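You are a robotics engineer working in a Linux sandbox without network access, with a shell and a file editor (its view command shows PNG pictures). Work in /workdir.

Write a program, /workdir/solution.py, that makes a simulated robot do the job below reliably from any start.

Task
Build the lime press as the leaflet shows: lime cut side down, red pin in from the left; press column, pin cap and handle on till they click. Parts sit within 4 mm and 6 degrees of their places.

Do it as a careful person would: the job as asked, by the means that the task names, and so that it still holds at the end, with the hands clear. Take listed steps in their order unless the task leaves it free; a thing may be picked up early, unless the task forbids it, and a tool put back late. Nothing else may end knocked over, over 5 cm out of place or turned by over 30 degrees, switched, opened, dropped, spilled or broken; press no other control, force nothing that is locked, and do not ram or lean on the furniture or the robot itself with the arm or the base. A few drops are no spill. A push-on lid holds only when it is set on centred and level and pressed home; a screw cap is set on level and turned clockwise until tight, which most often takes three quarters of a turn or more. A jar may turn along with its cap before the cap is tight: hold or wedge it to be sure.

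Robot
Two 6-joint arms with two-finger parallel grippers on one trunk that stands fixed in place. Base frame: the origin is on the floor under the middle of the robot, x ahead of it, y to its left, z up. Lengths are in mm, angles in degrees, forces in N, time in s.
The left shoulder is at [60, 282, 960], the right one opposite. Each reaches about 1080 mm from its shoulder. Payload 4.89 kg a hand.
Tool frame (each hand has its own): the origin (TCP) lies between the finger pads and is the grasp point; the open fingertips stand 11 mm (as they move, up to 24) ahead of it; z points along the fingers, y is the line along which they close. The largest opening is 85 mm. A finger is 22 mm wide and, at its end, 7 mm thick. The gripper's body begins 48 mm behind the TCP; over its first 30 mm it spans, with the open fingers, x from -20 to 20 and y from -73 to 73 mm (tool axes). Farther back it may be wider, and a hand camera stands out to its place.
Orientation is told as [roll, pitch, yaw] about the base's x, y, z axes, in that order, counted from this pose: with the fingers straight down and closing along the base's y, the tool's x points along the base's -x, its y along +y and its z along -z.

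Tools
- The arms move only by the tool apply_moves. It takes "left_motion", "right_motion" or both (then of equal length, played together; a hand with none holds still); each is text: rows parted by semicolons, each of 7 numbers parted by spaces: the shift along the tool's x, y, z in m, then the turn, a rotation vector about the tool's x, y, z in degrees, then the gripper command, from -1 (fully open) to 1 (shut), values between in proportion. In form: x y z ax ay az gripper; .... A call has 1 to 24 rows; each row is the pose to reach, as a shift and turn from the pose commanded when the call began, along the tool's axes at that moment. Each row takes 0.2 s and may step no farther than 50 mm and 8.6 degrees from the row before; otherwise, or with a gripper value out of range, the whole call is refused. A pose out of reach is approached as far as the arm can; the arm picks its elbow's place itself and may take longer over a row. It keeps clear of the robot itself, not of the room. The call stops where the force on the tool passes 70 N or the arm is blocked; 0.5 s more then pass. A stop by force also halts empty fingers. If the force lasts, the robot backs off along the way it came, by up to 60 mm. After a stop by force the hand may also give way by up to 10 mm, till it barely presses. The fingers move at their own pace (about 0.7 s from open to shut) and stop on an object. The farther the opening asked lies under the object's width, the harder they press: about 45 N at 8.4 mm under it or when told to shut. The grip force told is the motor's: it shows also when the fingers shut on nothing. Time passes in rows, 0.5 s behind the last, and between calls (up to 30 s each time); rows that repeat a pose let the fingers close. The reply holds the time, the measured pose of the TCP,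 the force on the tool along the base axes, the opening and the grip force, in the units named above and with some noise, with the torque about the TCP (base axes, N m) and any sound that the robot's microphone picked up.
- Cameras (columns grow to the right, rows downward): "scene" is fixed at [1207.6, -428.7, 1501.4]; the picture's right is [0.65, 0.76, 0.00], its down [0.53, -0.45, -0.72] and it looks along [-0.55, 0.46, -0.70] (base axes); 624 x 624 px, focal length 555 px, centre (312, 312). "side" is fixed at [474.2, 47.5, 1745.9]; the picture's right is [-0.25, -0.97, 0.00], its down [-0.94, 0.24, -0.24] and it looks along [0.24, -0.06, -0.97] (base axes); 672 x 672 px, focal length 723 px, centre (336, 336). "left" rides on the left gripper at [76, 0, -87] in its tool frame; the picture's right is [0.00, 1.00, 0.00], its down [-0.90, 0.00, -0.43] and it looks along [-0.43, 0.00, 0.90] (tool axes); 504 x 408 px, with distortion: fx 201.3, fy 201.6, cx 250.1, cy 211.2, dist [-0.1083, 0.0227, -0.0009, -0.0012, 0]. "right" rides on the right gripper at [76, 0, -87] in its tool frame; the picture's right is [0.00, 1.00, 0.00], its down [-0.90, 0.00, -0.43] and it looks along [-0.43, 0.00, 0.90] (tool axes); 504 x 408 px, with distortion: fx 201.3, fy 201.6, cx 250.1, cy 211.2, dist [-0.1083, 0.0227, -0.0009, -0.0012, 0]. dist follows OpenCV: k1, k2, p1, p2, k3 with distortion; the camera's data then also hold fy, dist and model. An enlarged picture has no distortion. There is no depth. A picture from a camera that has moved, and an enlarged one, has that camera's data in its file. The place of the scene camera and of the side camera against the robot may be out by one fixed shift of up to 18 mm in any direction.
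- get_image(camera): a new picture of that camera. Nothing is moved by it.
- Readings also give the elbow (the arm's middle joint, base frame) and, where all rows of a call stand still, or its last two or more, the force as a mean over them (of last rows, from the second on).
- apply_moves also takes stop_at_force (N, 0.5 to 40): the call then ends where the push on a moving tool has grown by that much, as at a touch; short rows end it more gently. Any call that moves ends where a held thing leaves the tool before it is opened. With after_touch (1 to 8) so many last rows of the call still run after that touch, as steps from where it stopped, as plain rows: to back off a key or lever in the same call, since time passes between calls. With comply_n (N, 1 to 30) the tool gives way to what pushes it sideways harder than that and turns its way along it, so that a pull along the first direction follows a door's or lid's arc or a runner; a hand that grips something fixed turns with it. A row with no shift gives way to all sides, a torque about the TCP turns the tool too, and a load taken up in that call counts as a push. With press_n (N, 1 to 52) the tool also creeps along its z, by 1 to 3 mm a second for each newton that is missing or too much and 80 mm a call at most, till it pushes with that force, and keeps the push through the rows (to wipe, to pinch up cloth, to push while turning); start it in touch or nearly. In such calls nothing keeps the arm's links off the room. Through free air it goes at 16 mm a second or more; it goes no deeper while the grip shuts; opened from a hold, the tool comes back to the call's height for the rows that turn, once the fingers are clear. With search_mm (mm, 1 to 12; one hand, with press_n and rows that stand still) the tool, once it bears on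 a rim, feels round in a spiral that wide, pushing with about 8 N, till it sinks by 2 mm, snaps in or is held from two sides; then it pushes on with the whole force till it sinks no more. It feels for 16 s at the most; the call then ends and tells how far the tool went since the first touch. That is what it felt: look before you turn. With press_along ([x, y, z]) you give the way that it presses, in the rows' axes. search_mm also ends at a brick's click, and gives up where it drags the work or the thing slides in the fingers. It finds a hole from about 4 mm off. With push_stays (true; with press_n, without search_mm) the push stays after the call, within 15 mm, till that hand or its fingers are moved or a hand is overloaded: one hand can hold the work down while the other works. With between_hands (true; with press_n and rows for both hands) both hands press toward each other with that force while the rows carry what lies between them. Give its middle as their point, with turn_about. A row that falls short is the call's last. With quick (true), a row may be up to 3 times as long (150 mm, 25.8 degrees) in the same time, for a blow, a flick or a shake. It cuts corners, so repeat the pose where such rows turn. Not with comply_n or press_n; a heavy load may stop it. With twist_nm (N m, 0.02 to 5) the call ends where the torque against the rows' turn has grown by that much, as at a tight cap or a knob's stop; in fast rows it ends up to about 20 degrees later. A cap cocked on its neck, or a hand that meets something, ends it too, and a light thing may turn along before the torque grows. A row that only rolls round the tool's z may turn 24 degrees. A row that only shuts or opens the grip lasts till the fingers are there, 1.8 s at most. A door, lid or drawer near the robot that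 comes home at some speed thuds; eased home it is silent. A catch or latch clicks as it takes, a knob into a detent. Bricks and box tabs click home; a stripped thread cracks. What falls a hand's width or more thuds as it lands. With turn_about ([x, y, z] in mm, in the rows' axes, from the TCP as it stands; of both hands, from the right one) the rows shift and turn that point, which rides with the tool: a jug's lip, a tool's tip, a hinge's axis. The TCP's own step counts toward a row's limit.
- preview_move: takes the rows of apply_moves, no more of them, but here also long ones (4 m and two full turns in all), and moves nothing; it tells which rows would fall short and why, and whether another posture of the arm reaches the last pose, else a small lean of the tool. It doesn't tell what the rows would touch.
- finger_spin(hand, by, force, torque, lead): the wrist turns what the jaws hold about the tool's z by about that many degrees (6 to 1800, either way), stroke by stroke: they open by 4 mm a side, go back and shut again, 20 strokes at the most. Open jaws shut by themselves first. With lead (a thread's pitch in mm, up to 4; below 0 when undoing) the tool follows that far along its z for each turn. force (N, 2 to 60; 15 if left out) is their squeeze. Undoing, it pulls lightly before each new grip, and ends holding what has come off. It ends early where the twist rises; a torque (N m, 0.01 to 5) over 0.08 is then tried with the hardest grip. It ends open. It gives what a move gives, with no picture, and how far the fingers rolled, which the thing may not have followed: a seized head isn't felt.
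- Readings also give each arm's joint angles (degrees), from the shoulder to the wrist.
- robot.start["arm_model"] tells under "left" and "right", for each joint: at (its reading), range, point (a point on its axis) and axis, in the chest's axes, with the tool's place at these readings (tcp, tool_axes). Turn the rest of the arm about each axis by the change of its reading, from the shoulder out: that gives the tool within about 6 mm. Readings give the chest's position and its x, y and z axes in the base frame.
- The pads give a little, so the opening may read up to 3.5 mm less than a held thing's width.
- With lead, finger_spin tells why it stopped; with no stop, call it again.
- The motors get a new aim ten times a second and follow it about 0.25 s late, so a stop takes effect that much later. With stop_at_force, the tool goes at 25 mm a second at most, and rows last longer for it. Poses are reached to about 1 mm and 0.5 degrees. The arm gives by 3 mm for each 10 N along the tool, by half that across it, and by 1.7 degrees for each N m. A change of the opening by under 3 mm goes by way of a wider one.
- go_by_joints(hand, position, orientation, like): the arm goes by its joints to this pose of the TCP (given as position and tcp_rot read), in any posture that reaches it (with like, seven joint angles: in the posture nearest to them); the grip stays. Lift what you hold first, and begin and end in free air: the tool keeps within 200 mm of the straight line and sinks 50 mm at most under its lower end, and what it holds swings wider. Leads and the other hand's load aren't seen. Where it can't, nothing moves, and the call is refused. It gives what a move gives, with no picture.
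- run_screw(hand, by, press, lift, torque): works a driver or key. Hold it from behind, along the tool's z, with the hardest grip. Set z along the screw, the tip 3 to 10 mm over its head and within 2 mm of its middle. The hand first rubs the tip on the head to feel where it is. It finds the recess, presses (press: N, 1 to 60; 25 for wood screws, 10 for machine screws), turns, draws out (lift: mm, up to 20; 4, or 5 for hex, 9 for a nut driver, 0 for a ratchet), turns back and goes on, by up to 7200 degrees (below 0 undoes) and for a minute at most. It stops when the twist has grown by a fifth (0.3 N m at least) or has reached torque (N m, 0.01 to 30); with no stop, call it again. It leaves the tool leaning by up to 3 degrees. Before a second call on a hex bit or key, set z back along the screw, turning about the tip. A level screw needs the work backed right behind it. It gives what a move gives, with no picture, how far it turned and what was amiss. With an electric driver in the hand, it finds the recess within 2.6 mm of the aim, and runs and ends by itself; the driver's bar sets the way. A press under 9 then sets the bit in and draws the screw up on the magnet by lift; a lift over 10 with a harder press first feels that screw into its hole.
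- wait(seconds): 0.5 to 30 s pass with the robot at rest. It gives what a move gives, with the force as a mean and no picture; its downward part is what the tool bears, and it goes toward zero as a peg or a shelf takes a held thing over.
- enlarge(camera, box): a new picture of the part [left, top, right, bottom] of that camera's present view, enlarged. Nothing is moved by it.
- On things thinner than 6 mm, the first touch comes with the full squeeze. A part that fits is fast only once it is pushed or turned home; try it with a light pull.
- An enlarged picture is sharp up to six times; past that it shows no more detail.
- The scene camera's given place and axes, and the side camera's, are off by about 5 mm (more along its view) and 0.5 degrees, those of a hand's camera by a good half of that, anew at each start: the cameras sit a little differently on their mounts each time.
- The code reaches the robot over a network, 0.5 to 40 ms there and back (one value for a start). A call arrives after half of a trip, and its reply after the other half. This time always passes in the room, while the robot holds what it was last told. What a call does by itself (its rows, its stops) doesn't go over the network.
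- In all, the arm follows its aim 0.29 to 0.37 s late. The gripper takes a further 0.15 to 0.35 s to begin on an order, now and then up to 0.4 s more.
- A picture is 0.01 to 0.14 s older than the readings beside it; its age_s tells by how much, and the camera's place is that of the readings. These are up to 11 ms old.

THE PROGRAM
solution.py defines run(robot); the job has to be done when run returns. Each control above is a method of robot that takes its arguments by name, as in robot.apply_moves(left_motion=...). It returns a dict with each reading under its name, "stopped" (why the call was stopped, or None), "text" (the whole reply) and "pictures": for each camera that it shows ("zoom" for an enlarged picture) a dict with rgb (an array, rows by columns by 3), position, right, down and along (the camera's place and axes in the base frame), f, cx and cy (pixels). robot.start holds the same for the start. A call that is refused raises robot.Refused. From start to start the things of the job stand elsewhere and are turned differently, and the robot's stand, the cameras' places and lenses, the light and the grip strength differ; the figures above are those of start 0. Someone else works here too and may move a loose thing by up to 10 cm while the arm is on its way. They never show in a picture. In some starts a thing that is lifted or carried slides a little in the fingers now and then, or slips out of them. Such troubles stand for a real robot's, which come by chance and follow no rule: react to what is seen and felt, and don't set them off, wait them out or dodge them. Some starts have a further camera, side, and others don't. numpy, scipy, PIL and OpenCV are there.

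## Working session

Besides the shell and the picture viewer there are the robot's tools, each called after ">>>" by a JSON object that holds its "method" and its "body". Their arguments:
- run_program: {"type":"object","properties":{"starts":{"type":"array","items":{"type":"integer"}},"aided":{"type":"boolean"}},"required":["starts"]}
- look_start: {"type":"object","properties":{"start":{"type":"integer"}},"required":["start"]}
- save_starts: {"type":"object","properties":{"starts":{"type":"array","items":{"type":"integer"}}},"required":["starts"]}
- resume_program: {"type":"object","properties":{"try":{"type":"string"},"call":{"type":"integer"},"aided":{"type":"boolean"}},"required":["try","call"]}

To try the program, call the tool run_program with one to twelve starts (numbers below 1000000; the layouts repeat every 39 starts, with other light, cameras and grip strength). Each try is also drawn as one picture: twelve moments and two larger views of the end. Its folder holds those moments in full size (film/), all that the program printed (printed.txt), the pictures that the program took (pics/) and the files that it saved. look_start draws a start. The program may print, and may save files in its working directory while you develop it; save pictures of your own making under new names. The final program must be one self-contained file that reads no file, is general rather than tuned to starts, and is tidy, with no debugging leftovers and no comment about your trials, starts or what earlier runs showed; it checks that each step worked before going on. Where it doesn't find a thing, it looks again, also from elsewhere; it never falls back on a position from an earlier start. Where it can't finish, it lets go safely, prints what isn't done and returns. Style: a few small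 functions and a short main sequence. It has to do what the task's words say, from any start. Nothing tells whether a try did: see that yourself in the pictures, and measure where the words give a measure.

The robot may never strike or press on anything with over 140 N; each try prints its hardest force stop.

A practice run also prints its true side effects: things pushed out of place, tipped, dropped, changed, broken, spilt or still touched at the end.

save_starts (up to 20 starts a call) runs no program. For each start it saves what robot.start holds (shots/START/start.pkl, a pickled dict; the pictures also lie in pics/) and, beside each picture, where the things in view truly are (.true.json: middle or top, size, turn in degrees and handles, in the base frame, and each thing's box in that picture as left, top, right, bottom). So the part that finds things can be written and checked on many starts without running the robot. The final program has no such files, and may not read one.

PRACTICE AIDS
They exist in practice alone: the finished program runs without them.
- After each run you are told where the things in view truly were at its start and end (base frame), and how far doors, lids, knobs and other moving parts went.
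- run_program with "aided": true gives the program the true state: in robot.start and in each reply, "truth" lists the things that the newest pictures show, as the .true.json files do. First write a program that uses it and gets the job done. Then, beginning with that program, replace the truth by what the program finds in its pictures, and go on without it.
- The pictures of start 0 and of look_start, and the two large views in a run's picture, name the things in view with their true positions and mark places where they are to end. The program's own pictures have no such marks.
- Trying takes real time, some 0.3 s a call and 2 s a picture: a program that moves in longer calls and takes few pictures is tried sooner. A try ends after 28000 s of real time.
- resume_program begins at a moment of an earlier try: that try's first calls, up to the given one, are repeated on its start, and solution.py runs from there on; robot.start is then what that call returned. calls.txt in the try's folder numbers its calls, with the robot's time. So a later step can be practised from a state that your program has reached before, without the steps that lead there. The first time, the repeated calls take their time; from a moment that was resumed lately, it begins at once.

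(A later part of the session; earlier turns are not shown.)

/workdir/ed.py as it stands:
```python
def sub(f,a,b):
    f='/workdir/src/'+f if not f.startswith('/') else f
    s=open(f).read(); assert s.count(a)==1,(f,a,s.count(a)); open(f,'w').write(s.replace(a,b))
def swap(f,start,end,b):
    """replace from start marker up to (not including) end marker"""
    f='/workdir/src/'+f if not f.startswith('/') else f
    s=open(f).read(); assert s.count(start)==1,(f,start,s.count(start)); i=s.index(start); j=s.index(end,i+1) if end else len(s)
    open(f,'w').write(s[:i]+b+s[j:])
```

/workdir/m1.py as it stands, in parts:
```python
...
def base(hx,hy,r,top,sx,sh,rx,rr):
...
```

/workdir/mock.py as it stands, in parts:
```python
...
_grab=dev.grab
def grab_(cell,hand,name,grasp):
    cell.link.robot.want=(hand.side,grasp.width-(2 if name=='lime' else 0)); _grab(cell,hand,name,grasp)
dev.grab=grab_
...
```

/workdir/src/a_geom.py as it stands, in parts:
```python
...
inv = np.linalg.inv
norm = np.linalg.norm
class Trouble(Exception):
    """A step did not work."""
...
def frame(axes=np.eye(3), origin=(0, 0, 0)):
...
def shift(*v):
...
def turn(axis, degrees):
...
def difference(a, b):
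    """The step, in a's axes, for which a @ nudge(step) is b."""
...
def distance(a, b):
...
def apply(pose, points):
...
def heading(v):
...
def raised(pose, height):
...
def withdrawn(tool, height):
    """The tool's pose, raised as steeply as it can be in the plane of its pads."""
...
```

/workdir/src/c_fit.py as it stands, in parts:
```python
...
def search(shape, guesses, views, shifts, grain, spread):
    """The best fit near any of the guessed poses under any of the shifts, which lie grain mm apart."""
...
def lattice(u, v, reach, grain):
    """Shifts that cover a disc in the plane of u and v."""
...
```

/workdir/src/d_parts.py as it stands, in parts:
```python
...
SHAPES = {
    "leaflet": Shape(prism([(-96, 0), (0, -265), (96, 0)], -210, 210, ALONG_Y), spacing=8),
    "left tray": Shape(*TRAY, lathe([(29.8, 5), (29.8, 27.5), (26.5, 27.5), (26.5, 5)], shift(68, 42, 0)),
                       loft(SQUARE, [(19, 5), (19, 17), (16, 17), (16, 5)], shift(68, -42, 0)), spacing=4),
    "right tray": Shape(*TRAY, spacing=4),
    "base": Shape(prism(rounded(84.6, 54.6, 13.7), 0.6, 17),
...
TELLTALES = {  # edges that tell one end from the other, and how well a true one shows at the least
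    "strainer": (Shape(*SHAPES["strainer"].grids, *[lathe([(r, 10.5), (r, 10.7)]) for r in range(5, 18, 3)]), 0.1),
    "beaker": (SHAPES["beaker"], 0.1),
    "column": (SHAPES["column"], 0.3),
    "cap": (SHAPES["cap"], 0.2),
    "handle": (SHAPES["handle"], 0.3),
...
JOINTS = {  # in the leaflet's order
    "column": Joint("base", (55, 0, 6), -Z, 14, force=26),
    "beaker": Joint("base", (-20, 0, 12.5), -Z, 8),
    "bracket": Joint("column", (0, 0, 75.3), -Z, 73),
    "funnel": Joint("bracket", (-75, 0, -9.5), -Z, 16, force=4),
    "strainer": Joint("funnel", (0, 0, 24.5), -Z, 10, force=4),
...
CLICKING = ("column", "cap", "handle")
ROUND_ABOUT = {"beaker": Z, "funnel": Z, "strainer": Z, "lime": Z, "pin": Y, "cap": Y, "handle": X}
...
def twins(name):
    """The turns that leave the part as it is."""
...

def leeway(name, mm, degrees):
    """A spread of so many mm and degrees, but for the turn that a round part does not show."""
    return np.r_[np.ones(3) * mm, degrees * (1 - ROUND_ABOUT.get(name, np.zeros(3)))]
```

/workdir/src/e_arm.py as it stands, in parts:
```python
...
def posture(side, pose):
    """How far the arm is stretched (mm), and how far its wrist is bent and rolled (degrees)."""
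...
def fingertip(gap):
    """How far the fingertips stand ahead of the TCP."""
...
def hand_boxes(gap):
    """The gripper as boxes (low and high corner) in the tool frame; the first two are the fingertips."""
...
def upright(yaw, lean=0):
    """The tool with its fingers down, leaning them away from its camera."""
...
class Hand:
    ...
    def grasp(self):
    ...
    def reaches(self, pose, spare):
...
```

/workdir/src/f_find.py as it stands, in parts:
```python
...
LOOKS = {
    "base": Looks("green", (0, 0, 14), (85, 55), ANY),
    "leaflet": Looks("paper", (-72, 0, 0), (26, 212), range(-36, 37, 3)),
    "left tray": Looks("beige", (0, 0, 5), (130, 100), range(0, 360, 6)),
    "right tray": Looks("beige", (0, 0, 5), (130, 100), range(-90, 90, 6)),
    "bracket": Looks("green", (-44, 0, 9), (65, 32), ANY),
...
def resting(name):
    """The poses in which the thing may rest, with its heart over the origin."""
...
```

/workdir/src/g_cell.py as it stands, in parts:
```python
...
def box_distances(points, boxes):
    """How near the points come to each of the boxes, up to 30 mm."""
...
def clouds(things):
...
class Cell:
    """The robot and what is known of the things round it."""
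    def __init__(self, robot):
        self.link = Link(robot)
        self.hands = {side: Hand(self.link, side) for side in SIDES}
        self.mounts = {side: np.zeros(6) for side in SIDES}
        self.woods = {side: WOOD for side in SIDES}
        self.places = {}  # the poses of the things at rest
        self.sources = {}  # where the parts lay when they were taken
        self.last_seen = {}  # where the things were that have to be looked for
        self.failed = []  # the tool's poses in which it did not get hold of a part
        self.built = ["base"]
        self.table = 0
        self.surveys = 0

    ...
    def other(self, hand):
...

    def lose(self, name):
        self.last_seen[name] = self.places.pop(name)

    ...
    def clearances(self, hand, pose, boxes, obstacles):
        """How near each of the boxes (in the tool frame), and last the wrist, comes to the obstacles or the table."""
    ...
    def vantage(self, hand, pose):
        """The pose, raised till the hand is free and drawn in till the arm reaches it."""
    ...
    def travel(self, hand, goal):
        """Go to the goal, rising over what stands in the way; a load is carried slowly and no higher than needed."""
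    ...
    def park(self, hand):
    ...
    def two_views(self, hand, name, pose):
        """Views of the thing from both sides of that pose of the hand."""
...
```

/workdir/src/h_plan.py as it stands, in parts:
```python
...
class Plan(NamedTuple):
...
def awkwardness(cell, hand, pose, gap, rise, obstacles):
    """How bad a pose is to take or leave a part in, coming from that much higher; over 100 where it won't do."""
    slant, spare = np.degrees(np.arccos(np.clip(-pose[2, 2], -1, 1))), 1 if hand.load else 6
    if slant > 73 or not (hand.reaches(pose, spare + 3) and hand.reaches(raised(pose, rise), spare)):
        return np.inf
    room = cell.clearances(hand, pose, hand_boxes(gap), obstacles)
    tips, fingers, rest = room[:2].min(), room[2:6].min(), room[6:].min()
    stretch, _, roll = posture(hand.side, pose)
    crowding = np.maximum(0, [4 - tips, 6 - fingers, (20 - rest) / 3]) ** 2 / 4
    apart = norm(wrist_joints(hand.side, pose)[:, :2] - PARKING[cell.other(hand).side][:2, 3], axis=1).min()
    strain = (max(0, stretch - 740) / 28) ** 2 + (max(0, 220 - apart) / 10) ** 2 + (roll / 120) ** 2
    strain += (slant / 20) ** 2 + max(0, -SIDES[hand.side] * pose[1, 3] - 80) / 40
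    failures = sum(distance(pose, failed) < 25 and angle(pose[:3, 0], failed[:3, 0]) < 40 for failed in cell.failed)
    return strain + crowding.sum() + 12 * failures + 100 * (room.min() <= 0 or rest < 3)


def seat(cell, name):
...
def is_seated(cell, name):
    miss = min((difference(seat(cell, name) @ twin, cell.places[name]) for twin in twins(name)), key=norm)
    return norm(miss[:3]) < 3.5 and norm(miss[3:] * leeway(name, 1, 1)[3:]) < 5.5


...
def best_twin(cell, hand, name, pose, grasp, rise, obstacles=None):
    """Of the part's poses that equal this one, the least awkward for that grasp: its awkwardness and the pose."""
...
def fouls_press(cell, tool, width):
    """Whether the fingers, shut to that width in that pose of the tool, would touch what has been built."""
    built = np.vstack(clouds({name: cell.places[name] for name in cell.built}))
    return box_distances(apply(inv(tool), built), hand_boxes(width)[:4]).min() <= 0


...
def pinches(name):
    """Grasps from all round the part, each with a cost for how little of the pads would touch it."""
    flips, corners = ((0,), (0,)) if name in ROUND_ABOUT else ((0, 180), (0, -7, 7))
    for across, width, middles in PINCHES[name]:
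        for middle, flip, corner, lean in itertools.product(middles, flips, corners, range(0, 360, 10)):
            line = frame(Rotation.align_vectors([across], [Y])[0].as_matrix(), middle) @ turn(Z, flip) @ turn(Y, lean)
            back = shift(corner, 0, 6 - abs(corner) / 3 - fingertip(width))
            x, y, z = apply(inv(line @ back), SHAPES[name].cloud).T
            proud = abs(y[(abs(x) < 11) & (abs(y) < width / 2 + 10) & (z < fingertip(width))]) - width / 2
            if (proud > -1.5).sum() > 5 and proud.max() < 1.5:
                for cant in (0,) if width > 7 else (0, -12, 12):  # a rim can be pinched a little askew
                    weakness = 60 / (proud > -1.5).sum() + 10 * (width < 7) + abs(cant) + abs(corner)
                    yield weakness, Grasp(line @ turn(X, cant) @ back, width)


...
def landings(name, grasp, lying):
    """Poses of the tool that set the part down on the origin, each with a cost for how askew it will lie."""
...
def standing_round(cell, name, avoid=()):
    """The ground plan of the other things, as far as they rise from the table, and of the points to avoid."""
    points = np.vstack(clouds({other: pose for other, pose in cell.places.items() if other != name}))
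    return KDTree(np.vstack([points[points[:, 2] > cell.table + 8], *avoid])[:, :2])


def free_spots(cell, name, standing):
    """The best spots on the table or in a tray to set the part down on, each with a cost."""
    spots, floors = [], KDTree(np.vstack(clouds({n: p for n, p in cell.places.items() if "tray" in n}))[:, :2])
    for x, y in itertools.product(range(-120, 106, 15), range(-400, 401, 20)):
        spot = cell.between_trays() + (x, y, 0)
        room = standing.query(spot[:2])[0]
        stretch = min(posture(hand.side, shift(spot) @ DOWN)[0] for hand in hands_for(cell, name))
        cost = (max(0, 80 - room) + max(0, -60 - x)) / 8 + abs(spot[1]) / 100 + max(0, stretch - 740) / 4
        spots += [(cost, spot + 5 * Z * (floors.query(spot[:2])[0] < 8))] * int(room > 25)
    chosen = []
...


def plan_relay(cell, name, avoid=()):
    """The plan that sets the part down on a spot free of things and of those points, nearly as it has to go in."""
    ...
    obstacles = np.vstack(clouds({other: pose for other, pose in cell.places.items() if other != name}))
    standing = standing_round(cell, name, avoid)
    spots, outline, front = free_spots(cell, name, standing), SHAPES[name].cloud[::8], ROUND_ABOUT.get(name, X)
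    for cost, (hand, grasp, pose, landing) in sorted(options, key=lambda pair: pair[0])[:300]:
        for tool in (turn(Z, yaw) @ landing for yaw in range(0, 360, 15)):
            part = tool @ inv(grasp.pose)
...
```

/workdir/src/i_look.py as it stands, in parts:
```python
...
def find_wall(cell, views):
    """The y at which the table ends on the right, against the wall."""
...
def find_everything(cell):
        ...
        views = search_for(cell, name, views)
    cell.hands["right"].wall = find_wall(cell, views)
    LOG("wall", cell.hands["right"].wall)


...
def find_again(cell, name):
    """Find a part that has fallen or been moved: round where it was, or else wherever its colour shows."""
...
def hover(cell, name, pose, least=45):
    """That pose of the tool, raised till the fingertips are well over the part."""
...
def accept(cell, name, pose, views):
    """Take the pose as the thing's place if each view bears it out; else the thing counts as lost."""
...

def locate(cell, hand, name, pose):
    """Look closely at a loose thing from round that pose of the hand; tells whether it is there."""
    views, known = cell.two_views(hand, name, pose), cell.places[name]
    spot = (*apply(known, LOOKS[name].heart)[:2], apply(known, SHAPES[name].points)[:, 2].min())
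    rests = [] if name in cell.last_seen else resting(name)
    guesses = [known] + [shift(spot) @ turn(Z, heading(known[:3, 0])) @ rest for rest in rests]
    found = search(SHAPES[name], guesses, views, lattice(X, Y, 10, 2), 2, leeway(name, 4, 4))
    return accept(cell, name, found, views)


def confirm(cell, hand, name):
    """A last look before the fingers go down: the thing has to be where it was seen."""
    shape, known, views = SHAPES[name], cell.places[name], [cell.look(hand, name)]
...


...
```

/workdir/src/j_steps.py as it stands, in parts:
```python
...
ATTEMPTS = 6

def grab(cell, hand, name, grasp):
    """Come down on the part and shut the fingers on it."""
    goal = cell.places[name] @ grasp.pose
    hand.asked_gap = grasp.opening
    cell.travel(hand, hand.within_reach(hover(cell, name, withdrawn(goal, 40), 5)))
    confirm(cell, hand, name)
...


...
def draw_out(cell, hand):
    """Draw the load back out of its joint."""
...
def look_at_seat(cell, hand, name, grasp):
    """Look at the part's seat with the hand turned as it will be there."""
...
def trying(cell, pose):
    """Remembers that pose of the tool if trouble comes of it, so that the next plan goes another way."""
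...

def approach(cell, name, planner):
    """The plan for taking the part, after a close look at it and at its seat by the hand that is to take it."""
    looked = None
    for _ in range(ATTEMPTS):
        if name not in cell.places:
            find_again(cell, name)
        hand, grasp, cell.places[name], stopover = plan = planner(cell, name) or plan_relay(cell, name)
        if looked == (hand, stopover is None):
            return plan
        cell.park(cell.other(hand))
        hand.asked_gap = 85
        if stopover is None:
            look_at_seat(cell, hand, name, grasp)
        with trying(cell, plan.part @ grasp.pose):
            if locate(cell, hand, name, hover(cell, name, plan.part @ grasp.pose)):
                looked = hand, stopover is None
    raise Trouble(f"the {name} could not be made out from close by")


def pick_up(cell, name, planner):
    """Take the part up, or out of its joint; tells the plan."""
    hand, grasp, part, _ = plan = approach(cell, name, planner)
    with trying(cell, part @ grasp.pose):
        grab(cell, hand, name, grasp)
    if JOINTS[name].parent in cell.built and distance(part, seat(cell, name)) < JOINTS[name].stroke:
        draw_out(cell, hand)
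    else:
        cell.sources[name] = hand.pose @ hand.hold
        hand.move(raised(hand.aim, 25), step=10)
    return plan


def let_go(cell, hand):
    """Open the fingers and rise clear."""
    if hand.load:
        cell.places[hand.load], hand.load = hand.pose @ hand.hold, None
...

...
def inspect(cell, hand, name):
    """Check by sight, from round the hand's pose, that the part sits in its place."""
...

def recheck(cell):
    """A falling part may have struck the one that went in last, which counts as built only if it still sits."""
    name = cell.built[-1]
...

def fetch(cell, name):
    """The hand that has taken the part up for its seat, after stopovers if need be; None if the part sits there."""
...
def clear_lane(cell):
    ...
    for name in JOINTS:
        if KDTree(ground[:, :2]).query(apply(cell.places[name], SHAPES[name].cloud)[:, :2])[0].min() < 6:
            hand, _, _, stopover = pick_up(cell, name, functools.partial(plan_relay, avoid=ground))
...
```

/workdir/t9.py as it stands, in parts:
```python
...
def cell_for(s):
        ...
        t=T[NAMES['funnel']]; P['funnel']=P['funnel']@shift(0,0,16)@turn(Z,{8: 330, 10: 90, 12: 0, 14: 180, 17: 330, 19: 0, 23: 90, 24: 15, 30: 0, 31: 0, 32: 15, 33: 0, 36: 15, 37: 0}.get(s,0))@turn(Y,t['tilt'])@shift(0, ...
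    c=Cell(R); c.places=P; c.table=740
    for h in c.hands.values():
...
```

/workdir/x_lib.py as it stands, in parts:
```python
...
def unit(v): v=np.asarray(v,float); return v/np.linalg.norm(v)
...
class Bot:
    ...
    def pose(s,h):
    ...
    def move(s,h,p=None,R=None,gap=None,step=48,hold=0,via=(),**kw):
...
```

```bash
cd /workdir && cat > /tmp/p.py <<'EOF'
from ed import *
# 1: locate
swap('i_look.py','def locate(','def confirm(','''def locate(cell, hand, name, pose):
    """Look closely at a loose thing from round that pose of the hand; tells whether it is there."""
    views, known = cell.two_views(hand, name, pose), cell.places[name]
    spot = (*apply(known, LOOKS[name].heart)[:2], apply(known, SHAPES[name].points)[:, 2].min())
    level = max((known @ twin for twin in twins(name)), key=lambda option: option[2, 2])
    rests = [] if name in cell.last_seen else resting(name)
    guesses = [known] + [shift(spot) @ turn(Z, heading(level[:3, 0])) @ rest for rest in rests]
    found = search(SHAPES[name], guesses, views, lattice(X, Y, 10, 2), 2, leeway(name, 4, 4))
    return accept(cell, name, nearest_twin(name, found, known), views)


''')
sub('d_parts.py','''def leeway(''','''def nearest_twin(name, pose, other):
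    return min((pose @ twin for twin in twins(name)), key=lambda option: norm(difference(option, other)))


def leeway(''')
sub('h_plan.py','''    miss = min((difference(seat(cell, name) @ twin, cell.places[name]) for twin in twins(name)), key=norm)
''','''    miss = difference(nearest_twin(name, seat(cell, name), cell.places[name]), cell.places[name])
''')
# 3
sub('h_plan.py','room = cell.clearances(hand, pose, hand_boxes(gap), obstacles)','room = cell.clearances(hand, raised(pose, 1.5), hand_boxes(gap), obstacles)')
EOF
python3 - < /tmp/p.py; grep -n "cap" runs/047_start446/log.txt | head -40 | cut -c1-170; python3 -c "import mujoco" ; cat mk.py; head -c 600 dev.py
```

```text
30:  69 find cap [(0.36, 0.34)]
31:  69      vs truth cap [-0.4  1.6 -1. ] -2 tilt 90
186: 642 plan cap ('right', 5.3, 28)
189: 659   seen cap [  1.6 -14.1  -0.3  -0.6   0.2 -29.1] [0.36 0.42]
190: 659      vs truth cap [ 0.3  1.6 -1.2] 80 tilt 90
191: 659 plan cap None
192: 659 relay cap right 3 w 22 lean 1 0 to [731.8 104.4 754. ] up [-0.  0. -1.]
193: 668   seen cap [ -1.4 -16.1  -0.1 179.3 -15.1   0.2] [0.50 0.51]
194: 668      vs truth cap [ 0.2  1.2 -1.1] 89 tilt 90
195: 668 plan cap ('right', 11.5, 29)
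198: 684   seen cap [ 0.2  0.3  0.2 -0.8 -0.  -0.1] [0.56 0.53]
199: 684      vs truth cap [-0.1  1.  -0.8] 89 tilt 90
200: 684 plan cap ('right', 9.7, 28)
201: 686   confirm cap [ 0.  -0.1  0.  -0.  -0.  -0. ] 0.57
204: 692   gauged cap [-0.5 -0.5 -0.  -0.   0.  -0. ] 0.5
205: 702   held cap [-0.  0. -0.  0.  0.  0.] [-0.6  0.4 -1.   0.1 -2.8  0.2] [0.32 0.66]
212:Trouble: the cap did not go home.
215: 750   held cap [ 0.   0.1  0.   0.  -0.   0. ] [0.1 0.2 0.2 0.  2.8 0.1] [0.61 0.65]
222:Trouble: the cap did not go home.
225: 796   held cap [-0.   0.1 -0.   0.   0.   0. ] [0.  0.1 0.1 0.  2.9 0.1] [0.63 0.66]
232:Trouble: the cap did not go home.
234: 893 find cap [(0.34, 0.37), (0.06, 0.18), (0.05, 0.18)]
235: 893 studied cap [ 674.6 -247.7  755.7] up [-0. -0.  1.] 0.55
236: 948 find cap [(0.39, 0.42)]
237: 948 studied cap [ 675.  -247.5  755.8] up [0. 0. 1.] 0.51
238: 948      vs truth cap [ 0.   0.5 -0.2] 89 tilt 90
241: 962 plan cap None
242: 962 relay cap right 3 w 22 lean 1 0 to [731.8 104.4 754. ] up [-0.  0. -1.]
243: 973   seen cap [ 0.1  0.1  1.1  0.8 -0.   0.1] [0.66 0.69]
244: 973      vs truth cap [-0.1  0.6 -1.2] 89 tilt 90
245: 973 plan cap None
246: 973 relay cap right 3 w 22 lean 0 0 to [731.8 104.4 754. ] up [-0.  0. -1.]
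247: 980   confirm cap [-0.1  0.1 -0.   0.  -0.   0. ] 0.72
250: 985   gauged cap [-0.5  0.5 -0.  -0.   0.  -0. ] 0.76
252:1046 find cap [(0.39, 0.43)]
253:1046 studied cap [730.5  97.5 755.4] up [-0.  0.  1.] 0.54
254:1100 find cap [(0.53, 0.53)]
255:1100 studied cap [730.5  97.3 755.9] up [-0.  0.  1.] 0.56
256:1100      vs truth cap [-0.5  0.3 -0.1] -90 tilt 90
259:1114 plan cap ('right', 8.2, 32)
import sys,glob,re
src=''.join(open(f).read() for f in sorted(glob.glob('src/*.py')))
if 'final' in sys.argv: src=''.join(l for l in src.splitlines(True) if not re.match(r'\s*(LOG|SAY|TRUTH)\(',l))
else: src+=open('x_log.py').read()+''.join(open(a).read() for a in sys.argv[1:])
open('solution.py','w').write(src)
import glob, json, pickle, os
from PIL import Image
def load_src(names=None):
    G=globals()
    for f in sorted(glob.glob('/workdir/src/*.py')):
        if names is None or os.path.basename(f)[0] in names: exec(compile(open(f).read(),f,'exec'),G)
LOG=print
load_src()
np.set_printoptions(precision=2,suppress=True,linewidth=160)
def pic(path):
    p=json.load(open(path[:-4]+'.json')); p['rgb']=np.array(Image.open(path).convert('RGB')); return p
def draw(view,items,k=2,crop=None):
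    im=cv2.resize(view.rgb,None,fx=k,fy=k,interpolation=cv2.INTER_CUBIC)
    allp=[]
    for shape,pose in items:
 
```

```bash
cd /workdir && cat > /tmp/p.py <<'EOF'
from ed import *
sub('i_look.py','''    return accept(cell, name, nearest_twin(name, found, known), views)
''','''    if name in TELLTALES and distance(found, known) > 7:  # if it was moved, it may have been turned round too
        cell.lose(name)
    return name in cell.places and accept(cell, name, nearest_twin(name, found, known), views)
''')
swap('j_steps.py','def approach(','def pick_up(','''def approach(cell, name, planner):
    """The plan for taking the part, after a close look at it and at its seat by the hand that is to take it."""
    looks = []
    for _ in range(ATTEMPTS):
        if name not in cell.places:
            find_again(cell, name)
            looks = []
        hand, grasp, cell.places[name], stopover = plan = planner(cell, name) or plan_relay(cell, name)
        look = hand, stopover is None
        if look in looks[-1:]:
            return plan
        cell.park(cell.other(hand))
        hand.asked_gap = 85
        if stopover is None:
            look_at_seat(cell, hand, name, grasp)
        with trying(cell, plan.part @ grasp.pose):
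            if locate(cell, hand, name, hover(cell, name, plan.part @ grasp.pose)) and look in looks:
                return plan._replace(part=cell.places[name])
        looks.append(look)
    raise Trouble(f"the {name} could not be made out from close by")


''')
# 4
sub('g_cell.py','''        self.failed = []''','''        self.props = []  # points round the low rests in the trays
        self.failed = []''')
sub('i_look.py','''    cell.hands["right"].wall = find_wall(cell, views)
''','''    cell.props = clouds({name: cell.places[name] for name in ("pin", "lever")})
    cell.hands["right"].wall = find_wall(cell, views)
''')
sub('h_plan.py','standing = standing_round(cell, name, avoid)\n    spots','standing = standing_round(cell, name, [*cell.props, *avoid])\n    spots')
# 5
swap('j_steps.py','def recheck(','def fetch(','''def recheck(cell, fallen):
    """The fallen part may have struck the one that went in last; unless it rests on that one, see if that sits."""
    name = cell.built[-1]
    heights = [apply(cell.places[part], SHAPES[part].middle)[2] for part in (name, fallen)]
    if name in JOINTS and name not in CLICKING and heights[0] > heights[1]:
        hand = cell.hands["right"]
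        cell.park(cell.other(hand))
        cell.travel(hand, cell.vantage(hand, shift(seat(cell, name)[:3, 3]) @ upright(0, 20) @ shift(0, 0, -100)))
        cell.built.pop()
        inspect(cell, hand, name)
        cell.built.append(name)


''')
sub('j_steps.py','            recheck(cell)\n','            recheck(cell, name)\n')
EOF
python3 - < /tmp/p.py
cat > st.py <<'EOF'
"""cell from a run's last view: state(run,start,clock)"""
from t9 import *
def state(run,clock=1e9):
    V=[v for v in pickle.load(open(f'runs/{run}/views.pkl','rb')) if v['clock']<=clock]
    c=Cell(R); P={}
    for v in V: P.update(v['things'])
    c.places=P; c.table=P['base'][2,3]
    for h in c.hands.values(): h.wall=P['left tray'][1,3]-195-600
    first={}
    for v in V[::-1]: first.update(v['things'])
    c.props=clouds({n:first[n] for n in('pin','lever')})
    c.built=['base']+[n for n in JOINTS if distance(P[n],seat(c,n))<6]
    return c,V
def pose_from(name,mid,up,head):
    up=unit(up); Rm=Rotation.align_vectors([Z],[up])[0].as_matrix(); p=frame(Rm); p=turn(Z,head-heading(p[:3,0]))@p
    return shift(np.array(mid)-apply(p,SHAPES[name].middle))@p
EOF
cat > /tmp/a.py <<'EOF'
from st import *
import collections
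for run,mid,up,hd in(('047_start465',(854.3,-15.3,771),(-0.43,0,0.9),-40),('047_start464',(791.1,-130.6,770),(0,0.01,-1),10)):
    c,V=state(run); c.places['lever']=p=pose_from('lever',mid,up,hd); print(run,c.built,c.places['base'][:3,3],heading(c.places['base'][:3,0]),p[:3,3],c.places['leaflet'][:3,3])
    ev=np.vstack(clouds(c.places)); out=[]
    for (w,g),h in itertools.product(pinches('lever'),c.hands.values()):
        g=g._replace(spare=6); t=p@g.pose
        if t[2,2]>-0.3: continue
        room=c.clearances(h,raised(t,1.5),hand_boxes(g.opening),ev)
        out.append((room.min(),awkwardness(c,h,t,g.opening,45,ev),w,h.side,g.width,apply(g.pose,(0,0,fingertip(g.width)-6)).round(),t[:3,2].round(1),np.round(posture(h.side,t)),room.round(),fouls_press(c,t,g.width)))
    for o in sorted(out,key=lambda o:o[1])[:6]: print(*o)
    print()
    for o in sorted(out,key=lambda o:-o[0])[:10]: print(*o)
EOF
PYTHONPATH=.:$PYTHONPATH python3 /tmp/a.py
```

```text
047_start465 ['base', 'column', 'beaker', 'bracket', 'funnel', 'strainer', 'lime'] [802.2   34.9  740.15] 0.2966039026716191 [894.72 -49.21 750.02] [1152.13  -92.22  739.82]
0.0 112.22901253684957 1.2 right 10 [-113.    0.    0.] [ 0.1  0.8 -0.6] [659.  54. -63.] [ 3.  0.  6.  8. 11. 11. 29. 30. 30. 30. 84.] True
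0.0 112.27433126501752 1.2 right 10 [-113.    0.    0.] [ 0.2  0.7 -0.6] [641.  44. -71.] [ 3.  0.  3.  7.  6.  5. 24. 30. 30. 30. 97.] True
0.0 112.75440565714665 1.2 right 10 [-113.    0.    0.] [ 0.2  0.7 -0.6] [641.  44. 109.] [ 0.  3.  7.  3.  5.  6. 24. 30. 30. 30. 97.] True
0.0 112.89673465988395 1.2 right 10 [-113.    0.    0.] [ 0.1  0.8 -0.6] [659.  54. 117.] [ 0.  3.  8.  6. 11. 11. 29. 30. 30. 30. 84.] True
0.0 114.13929359605953 8.5 right 12 [4. 0. 6.] [ 0.2 -0.2 -1. ] [780. -12. -58.] [ 3.  3.  6.  6. 16. 16. 17.  0. 30.  0. 58.] False
0.0 114.14600849286113 1.2244897959183674 right 10 [-113.    0.    0.] [-0.   0.9 -0.5] [682.  63. -52.] [ 2.  0.  7.  7. 13. 16. 27. 30. 30. 30. 79.] True

3.199999999999932 inf 7.983606557377049 left 12 [-25.   0.   1.] [-0.4  0.4 -0.8] [997.  10. -14.] [ 3.  3.  9.  9. 23. 23. 30. 30. 30. 20. 63.] False
3.199999999999932 inf 7.983606557377049 right 12 [-25.   0.   1.] [-0.4  0.4 -0.8] [879.  26. -43.] [ 3.  3.  9.  9. 23. 23. 30. 30. 30. 20. 63.] False
3.199999999999932 inf 7.983606557377049 left 12 [-38.   0.   4.] [-0.4  0.4 -0.8] [986.  10. -14.] [ 3.  3. 11. 11. 28. 28. 30. 30. 30. 17. 75.] False
3.199999999999932 inf 7.983606557377049 right 12 [-38.   0.   4.] [-0.4  0.4 -0.8] [873.  26. -44.] [ 3.  3. 11. 11. 28. 28. 30. 30. 30. 17. 75.] False
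3.199999999999932 inf 8.071428571428571 left 12 [-38.   0.   5.] [-0.5  0.5 -0.7] [1031.   11.  169.] [ 3.  3.  9.  9. 23. 23. 30. 30. 30. 19. 36.] False
3.199999999999932 inf 8.071428571428571 right 12 [-38.   0.   5.] [-0.5  0.5 -0.7] [900.  32. 142.] [ 3.  3.  9.  9. 23. 23. 30. 30. 30. 19. 36.] False
3.199999999999932 inf 7.833333333333333 left 12 [-25.  -0.  -0.] [-0.5  0.5 -0.7] [1041.   11.  169.] [ 3.  3.  5.  5. 18. 18. 30. 18. 30. 14. 24.] False
3.199999999999932 inf 7.833333333333333 right 12 [-25.  -0.  -0.] [-0.5  0.5 -0.7] [905.  32. 142.] [ 3.  3.  5.  5. 18. 18. 30. 18. 30. 14. 24.] False
3.199999999999932 inf 8.03448275862069 left 12 [-7.  0.  2.] [-0.3  0.3 -0.9] [966.   7. -15.] [ 3.  3.  9.  9. 27. 25. 30. 30. 30. 15. 87.] False
3.199999999999932 inf 8.03448275862069 right 12 [-7.  0.  2.] [-0.3  0.3 -0.9] [862.  19. -47.] [ 3.  3.  9.  9. 27. 25. 30. 30. 30. 15. 87.] False
047_start464 ['base', 'column', 'beaker', 'bracket', 'funnel', 'strainer', 'lime'] [732.09 -89.84 740.12] 0.5706771347283953 [ 846.9  -120.8   766.19] [1005.3  -105.65  739.84]
0.7095410491722234 7.663667476522461 8.666666666666666 right 10 [-120.    2.   -2.] [-0.1  0.7 -0.7] [597.  43.  18.] [  4.   1.  15.  13.  20.  14.  30.  30.  30.  30. 141.] True
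0.9098964511649683 8.175730171152487 8.875 right 10 [-119.    3.   -3.] [-0.5  0.6 -0.7] [705.  36.  30.] [ 4.  1.  9. 11. 15. 10. 23. 30. 30. 30. 89.] False
0.352562369885769 8.50140301107999 8.818181818181818 right 10 [-119.    2.   -2.] [-0.3  0.6 -0.7] [651.  40.  25.] [  4.   0.  12.  13.  19.  12.  28.  30.  30.  30. 134.] False
0.06348552951998698 9.012201146261539 8.714285714285714 right 10 [-120.    1.   -1.] [ 0.1  0.7 -0.7] [548.  45.   9.] [  4.   0.  14.  13.  19.  12.  27.  30.  30.  30. 121.] True
1.3181434673892625 9.246913575745808 9.068965517241379 right 10 [-118.    4.   -4.] [-0.6  0.5 -0.6] [757.  31.  35.] [ 4.  1.  6.  9. 12.  6. 17. 30. 30. 30. 46.] False
0.9098964511648546 9.663863577457777 8.875 right 10 [-119.    3.   -3.] [-0.5  0.6 -0.7] [ 705.   36. -150.] [ 1.  4. 11.  9. 10. 15. 23. 30. 30. 30. 89.] False

2.5583810150877326 inf 9.0 left 10 [-119.    1.   -3.] [-0.2  0.3 -0.9] [ 880.    8. -133.] [ 3.  4. 13. 12. 17.  3.  4. 20. 30. 27. 92.] False
2.5583810150877326 inf 9.0 right 10 [-119.    1.   -3.] [-0.2  0.3 -0.9] [ 649.   20. -170.] [  3.   4.  13.  12.  17.   3.   4.  20.  30.  27. 107.] False
2.5583810150876474 48.14483489316904 9.608695652173914 left 10 [-110.    3.   -6.] [ 0.7  0.4 -0.6] [ 724.   49. -147.] [ 3.  4.  9. 10. 13.  3.  3. 30. 24. 30. 54.] False
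2.5583810150876474 inf 9.608695652173914 right 10 [-110.    3.   -6.] [ 0.7  0.4 -0.6] [459.  18. 166.] [ 3.  4.  9. 10. 13.  3.  3. 30. 24. 30. 63.] False
2.5583810150876474 inf 9.5 left 10 [-112.    3.   -7.] [ 0.8  0.3 -0.5] [ 718.   55. -157.] [ 3.  4.  9.  9.  8.  3.  7. 18.  5. 30. 55.] False
2.5583810150876474 inf 9.5 right 10 [-112.    3.   -7.] [ 0.8  0.3 -0.5] [462.  14. 162.] [ 3.  4.  9.  9.  8.  3.  7. 18.  5. 30. 43.] False
2.5583810150876474 inf 9.0 left 10 [-119.    1.   -3.] [-0.2  0.3 -0.9] [880.   8.  47.] [ 4.  3. 12. 13.  3. 17.  4. 20. 26. 30. 92.] False
2.5583810150876474 11.007882639300748 9.0 right 10 [-119.    1.   -3.] [-0.2  0.3 -0.9] [649.  20.  10.] [  4.   3.  12.  13.   3.  17.   4.  20.  26.  30. 107.] False
1.6934269506315331 inf 8.875 left 10 [-120.    1.   -2.] [-0.1  0.4 -0.9] [ 849.   15. -132.] [ 3.  4. 14. 13. 22.  3.  2. 25. 30. 30. 89.] False
1.6934269506315331 inf 8.875 right 10 [-120.    1.   -2.] [-0.1  0.4 -0.9] [ 599.   22. -173.] [  3.   4.  14.  13.  22.   3.   2.  25.  30.  30. 119.] False
```

```bash
cd /workdir && cat > /tmp/a.py <<'EOF'
from st import *
import collections
for run,mid,up,hd in(('047_start465',(854.3,-15.3,771),(-0.43,0,0.9),-40),('047_start464',(791.1,-130.6,769.5),(0,0.01,-1),10)):
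    c,V=state(run); c.places['lever']=p=pose_from('lever',mid,up,hd)
    ev=np.vstack(clouds(c.places)); out=[]; t0=time.time(); P=list(pinches('lever')); print(len(P),len(ev),time.time()-t0)
    for (w,g),h,cant in itertools.product(P,c.hands.values(),(0,-12,12,-24,24)):
        tip=shift(0,0,fingertip(g.width)-6)
        g=g._replace(pose=g.pose@tip@turn(X,cant)@inv(tip)); t=p@g.pose
        if t[2,2]>-0.3: continue
        a=awkwardness(c,h,t,g.opening,45,ev)
        if a>100: continue
        room=c.clearances(h,raised(t,1.5),hand_boxes(g.opening),ev)
        out.append((round(a+w+abs(cant)/3,1),round(a,1),round(w,1),cant,h.side,g.width,apply(g.pose,(0,0,fingertip(g.width)-6)).round(),t[:3,2].round(1),np.round(posture(h.side,t)),room.round(),fouls_press(c,t,g.width)))
    print(time.time()-t0)
    for o in sorted(out,key=lambda o:o[0])[:14]: print(*o)
    print()
EOF
PYTHONPATH=.:$PYTHONPATH python3 /tmp/a.py
```

```text
1932 20119 0.3234102725982666
30.37164306640625
8.2 3.5 0.7 -12 right 12 [-32.   0.   0.] [-0.1  0.3 -0.9] [775.  20. -53.] [  5.   5.  10.  10.  22.  27.  28.  26.  30.  15. 119.] False
8.4 3.7 0.7 12 right 12 [-32.   0.   0.] [-0.1  0.3 -0.9] [775.  20. 127.] [  5.   5.  10.  10.  27.  22.  28.  26.  22.  30. 119.] False
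8.7 3.9 0.8 12 right 12 [-32.   0.   0.] [ 0.1  0.2 -1. ] [755.  11. 125.] [  5.   5.  10.   8.  24.  15.  15.  13.  11.  30. 104.] False
9.9 5.1 0.9 12 right 12 [0. 0. 0.] [ 0.1  0.2 -1. ] [768.  12. 127.] [  1.   5.   7.   8.  22.  22.  30.  30.  25.  30. 108.] False
10.2 5.4 0.8 12 right 12 [0. 0. 0.] [ 0.2  0.1 -1. ] [748.   3. 126.] [ 1.  4.  9.  5. 21. 17. 28. 16. 13. 30. 88.] False
11.0 2.3 0.7 -24 right 12 [-32.   0.   0.] [ 0.1  0.5 -0.9] [728.  27. -55.] [  4.   3.  11.  12.  26.  20.  30.  30.  30.  29. 138.] False
11.6 2.8 0.8 24 right 12 [-32.   0.   0.] [ 0.2  0.4 -0.9] [710.  19. 125.] [  3.   3.  12.   8.  24.  19.  18.  30.  30.  30. 123.] False
11.9 7.2 0.8 -12 right 12 [-32.   0.   0.] [ 0.1  0.2 -1. ] [755.  11. -55.] [  5.   5.   8.  10.  15.  24.  15.  13.  30.   5. 104.] False
11.9 3.2 0.7 24 right 12 [-32.   0.   0.] [ 0.1  0.5 -0.9] [728.  27. 125.] [  3.   4.  12.  11.  20.  26.  30.  30.  30.  30. 138.] False
12.0 3.2 0.8 -24 right 12 [-32.   0.   0.] [-0.   0.6 -0.8] [748.  34. -54.] [  5.   4.  13.  12.  30.  16.  30.  30.  30.  30. 144.] False
12.3 7.5 0.9 -12 right 12 [0. 0. 0.] [ 0.1  0.2 -1. ] [768.  12. -53.] [  5.   1.   8.   7.  22.  22.  30.  30.  30.   9. 108.] False
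13.0 4.2 0.8 24 right 12 [-32.   0.   0.] [-0.   0.6 -0.8] [748.  34. 126.] [  4.   5.  12.  13.  16.  30.  30.  30.  30.  30. 144.] False
14.3 2.3 8.0 12 right 12 [-7.  0. -0.] [ 0.1  0.2 -1. ] [764.  12. 126.] [  4.   5.  10.   7.  24.  22.  30.  25.  21.  30. 106.] False
14.5 5.7 0.8 -24 right 12 [-32.   0.   0.] [-0.1  0.7 -0.7] [769.  42. -51.] [  4.   3.  11.  12.  26.  13.  30.  30.  30.  30. 121.] False

1932 20119 0.3206968307495117
18.92500400543213
7.0 2.1 0.9 -12 right 12 [0. 0. 0.] [-0.2  0.2 -1. ] [773.  11.   2.] [ 5.  5.  9. 10. 24. 27. 27. 18. 21. 17. 47.] False
8.7 7.5 1.2 0 right 10 [-113.    0.    0.] [-0.1  0.7 -0.7] [604.  43.  18.] [  5.   1.   9.  10.  16.  10.  29.  30.  30.  30. 141.] True
9.0 7.8 1.2 0 right 10 [-113.    0.    0.] [ 0.1  0.7 -0.7] [556.  45.   9.] [  5.   1.  12.  10.  15.  10.  25.  30.  30.  30. 118.] True
10.3 4.9 1.4 -12 right 10 [-113.    0.    0.] [-0.1  0.5 -0.8] [603.  33.  12.] [  5.   2.   9.  12.   8.  18.  15.  30.  30.  30. 138.] True
10.6 5.4 1.2 12 right 10 [-113.    0.    0.] [-0.1  0.5 -0.8] [603.  32.  11.] [  5.   2.   9.  12.   7.  18.  13.  30.  30.  30. 135.] True
10.8 1.8 0.9 -24 right 12 [0. 0. 0.] [-0.1  0.4 -0.9] [719.  23.   6.] [ 4.  3. 10. 12. 18. 28. 16. 21. 30. 30. 84.] False
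11.1 5.9 1.2 12 right 10 [-113.    0.    0.] [ 0.1  0.5 -0.8] [557.  33.   3.] [  5.   2.  11.  13.   6.  19.  11.  30.  30.  30. 142.] True
11.2 5.9 1.4 -12 right 10 [-113.    0.    0.] [ 0.2  0.6 -0.8] [517.  36.   3.] [  6.   2.  13.  11.   8.  14.  14.  30.  30.  28. 113.] True
11.2 5.8 1.4 -12 right 10 [-113.    0.    0.] [ 0.1  0.6 -0.8] [557.  35.   8.] [  6.   1.  12.  12.   8.  18.  14.  30.  30.  30. 138.] True
11.5 2.5 0.9 -24 right 12 [0. 0. 0.] [-0.2  0.4 -0.9] [764.  22.   6.] [ 4.  3. 10. 12. 26. 28. 30. 28. 18. 30. 43.] False
12.3 7.0 1.4 -12 right 10 [-113.    0.    0.] [-0.3  0.5 -0.8] [653.  31.  15.] [  5.   2.   6.  11.   8.  14.  10.  30.  30.  30. 128.] True
12.3 7.1 1.2 12 right 10 [-113.    0.    0.] [-0.3  0.5 -0.8] [653.  30.  18.] [  6.   2.   7.   9.   8.  12.  10.  30.  30.  30. 124.] True
12.3 7.1 1.2 12 right 10 [-113.    0.    0.] [ 0.2  0.5 -0.8] [517.  33.  -5.] [  4.   2.  11.  12.   6.  15.   9.  30.  30.  30. 119.] True
12.7 7.3 1.4 -12 right 10 [-113.    0.    0.] [ 0.4  0.6 -0.7] [487.  36.  -2.] [ 6.  2. 12. 11.  8.  9. 14. 30. 30. 17. 91.] True
```

```bash
cd /workdir && cat > /tmp/p.py <<'EOF'
from ed import *
sub('g_cell.py','''    def lose(self, name):''','''    def points(self, *names):
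        return np.vstack(clouds({name: self.places[name] for name in names}))

    def all_but(self, name):
        return self.points(*[other for other in self.places if other != name])

    def lose(self, name):''')
sub('i_look.py','''cell.props = clouds({name: cell.places[name] for name in ("pin", "lever")})''','''cell.props = cell.points("pin", "lever")''')
sub('h_plan.py','''    built = np.vstack(clouds({name: cell.places[name] for name in cell.built}))
    return box_distances(apply(inv(tool), built), hand_boxes(width)[:4]).min() <= 0
''','''    return box_distances(apply(inv(tool), cell.points(*cell.built)), hand_boxes(width)[:4]).min() <= 0


def is_hemmed_in(cell, name):
    """Whether the part lies close to something that stands on the base."""
    outline = KDTree(cell.points(name)[:, :2])
    return any(outline.query(cell.points(other)[:, :2])[0].min() < 30 for other in cell.built[1:])


def way_past(cell, hand, name, grasp):
    """How far aside the part has to be lifted, so that it and the hand get past whatever juts out over them."""
    tool, part, others = cell.places[name] @ grasp.pose, cell.points(name), KDTree(cell.all_but(name))

    def cost(aside):
        steps = [aside * min(1, rise / 25) + rise * Z for rise in range(8, 140, 9)]
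        room = [(others.query(part + step, distance_upper_bound=5)[0].min(),
                 cell.clearances(hand, shift(step) @ tool, hand_boxes(grasp.opening), others.data).min())
                for step in steps]
        return norm(aside) / 10 + ((5 - np.minimum(room, 5)) ** 2).sum()

    asides = [aside for aside in lattice(X, Y, 36, 12) if hand.reaches(shift(aside + 45 * Z) @ tool, 4)]
    return min(asides, key=cost) if asides and is_hemmed_in(cell, name) else np.zeros(3)
''')
sub('h_plan.py','''                for cant in (0,) if width > 7 else (0, -12, 12):  # a rim can be pinched a little askew
                    weakness = 60 / (proud > -1.5).sum() + 10 * (width < 7) + abs(cant) + abs(corner)
''','''                for cant in (0,) if width > 14 else (0, -13, 13):  # what is thin can be pinched a little askew
                    weakness = 60 / (proud > -1.5).sum() + 10 * (width < 7) + 5 * abs(cant) / width + abs(corner)
''')
sub('h_plan.py','''    points = np.vstack(clouds({other: pose for other, pose in cell.places.items() if other != name}))
    return KDTree(np.vstack([points[points[:, 2] > cell.table + 8], *avoid])[:, :2])''','''    points = cell.all_but(name)
    return KDTree(np.vstack([points[points[:, 2] > cell.table + 8], *avoid])[:, :2])''')
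sub('h_plan.py','''KDTree(np.vstack(clouds({n: p for n, p in cell.places.items() if "tray" in n}))[:, :2])''','''KDTree(cell.points("left tray", "right tray")[:, :2])''')
swap('h_plan.py','def plan_relay(','        for tool in (turn(Z, yaw) @ landing','''def relays(cell, name):
    """The ways to take the part as it lies and set it down on the origin, each with a cost, the best ones first."""
    options, everything = [], cell.points(*cell.places)
    care = 0.04 if is_hemmed_in(cell, name) else 1  # to get it out, a good hold matters more than how it lands
    for spare in (13, 6):
        for (weakness, grasp), hand in itertools.product(pinches(name), cell.hands.values()):
            cost, pose = best_twin(cell, hand, name, cell.places[name], grasp._replace(spare=spare), 45, everything)
            if cost < 40 and not fouls_press(cell, pose @ grasp.pose, grasp.width):
                options += [(cost + weakness + care * askew, Plan(hand, grasp._replace(spare=spare), pose, landing))
                            for askew, landing in landings(name, grasp, pose)]
        if options:
            break
    return sorted(options, key=lambda pair: pair[0])


def plan_relay(cell, name, avoid=()):
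    """The plan that sets the part down on a spot free of things and of those points, nearly as it has to go in."""
    least, plan = np.inf, None
    obstacles, standing = cell.all_but(name), standing_round(cell, name, [*cell.props, *avoid])
    spots, outline, front = free_spots(cell, name, standing), SHAPES[name].cloud[::8], ROUND_ABOUT.get(name, X)
    for cost, (hand, grasp, pose, landing) in relays(cell, name)[:300]:
''')
sub('j_steps.py','''def grab(cell, hand, name, grasp):
    """Come down on the part and shut the fingers on it."""''','''def grab(cell, hand, name, grasp, aside):
    """Come down on the part, from that far aside, and shut the fingers on it."""''')
sub('j_steps.py','hover(cell, name, withdrawn(goal, 40), 5)','hover(cell, name, shift(aside) @ withdrawn(goal, 40), 5)')
swap('j_steps.py','def pick_up(','def let_go(','''def pick_up(cell, name, planner):
    """Take the part up, or out of its joint; tells the plan."""
    hand, grasp, part, _ = plan = approach(cell, name, planner)
    joined = JOINTS[name].parent in cell.built and distance(part, seat(cell, name)) < JOINTS[name].stroke
    aside = np.zeros(3) if joined else way_past(cell, hand, name, grasp)
    with trying(cell, part @ grasp.pose):
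        grab(cell, hand, name, grasp, aside)
    if joined:
        draw_out(cell, hand)
    else:
        cell.sources[name] = hand.pose @ hand.hold
        hand.move(shift(aside + 25 * Z) @ hand.aim, step=10)
    return plan


''')
sub('j_steps.py','''KDTree(ground[:, :2]).query(apply(cell.places[name], SHAPES[name].cloud)[:, :2])''','''KDTree(ground[:, :2]).query(cell.points(name)[:, :2])''')
sub('/workdir/mock.py','''def grab_(cell,hand,name,grasp):
    cell.link.robot.want=(hand.side,grasp.width-(2 if name=='lime' else 0)); _grab(cell,hand,name,grasp)''','''def grab_(cell,hand,name,grasp,aside):
    cell.link.robot.want=(hand.side,grasp.width-(2 if name=='lime' else 0)); _grab(cell,hand,name,grasp,aside)''')
sub('/workdir/t9.py',"c=Cell(R); c.places=P; c.table=740","c=Cell(R); c.places=P; c.table=740; c.props=c.points('pin','lever')")
sub('/workdir/st.py',"c.props=clouds({n:first[n] for n in('pin','lever')})","c.props=np.vstack(clouds({n:first[n] for n in('pin','lever')}))")
EOF
python3 - < /tmp/p.py
cat > /tmp/a.py <<'EOF'
from st import *
dev.LOG=print
for run,mid,up,hd in(('047_start465',(854.3,-15.3,771),(-0.43,0,0.9),-40),('047_start464',(791.1,-130.6,769.5),(0,0.01,-1),10)):
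    c,V=state(run); c.places['lever']=p=pose_from('lever',mid,up,hd); t0=time.time()
    pl=plan_relay(c,'lever'); g=pl.grasp; print(is_hemmed_in(c,'lever'),apply(g.pose,(0,0,fingertip(g.width)-6)).round(),(p@g.pose)[:3,2],time.time()-t0)
    print(way_past(c,pl.hand,'lever',g),time.time()-t0)
EOF
PYTHONPATH=.:$PYTHONPATH python3 /tmp/a.py; grep -n "clouds(" src/*.py
```

```text
relay lever right 15 w 12 lean 20 5 to [ 913.21 -192.03  755.48] up [-0.08 -0.22  0.97]
True [-32.   0.   0.] [-0.06  0.34 -0.94] 18.35227060317993
[ 12. -12.   0.] 19.63839864730835
relay lever right 33 w 10 lean 45 41 to [ 754.37 -462.12  754.13] up [-0.04  0.99 -0.1 ]
True [-119.    2.   -2.] [-0.29  0.65 -0.7 ] 12.262799501419067
[0. 0. 0.] 13.593955516815186
src/g_cell.py:16:def clouds(things):
src/g_cell.py:48:        return np.vstack(clouds({name: self.places[name] for name in names}))
src/g_cell.py:77:        return np.vstack([apply(other.pose, hand_shape(round(other.gap)).cloud), *clouds(things)])
src/h_plan.py:61:    obstacles = np.vstack(clouds({**cell.places, name: pose})) if obstacles is None else obstacles
src/h_plan.py:255:    parts = np.vstack(clouds({name: pose for name, pose in things.items() if name not in trays}))
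src/h_plan.py:256:    rims, (tray_x, tray_y, _) = np.vstack(clouds(trays))[:, :2], np.mean([p[:3, 3] for p in trays.values()], 0)
src/h_plan.py:272:    askew, obstacles = heading(base[:3, 0]), np.vstack(clouds(things))
```

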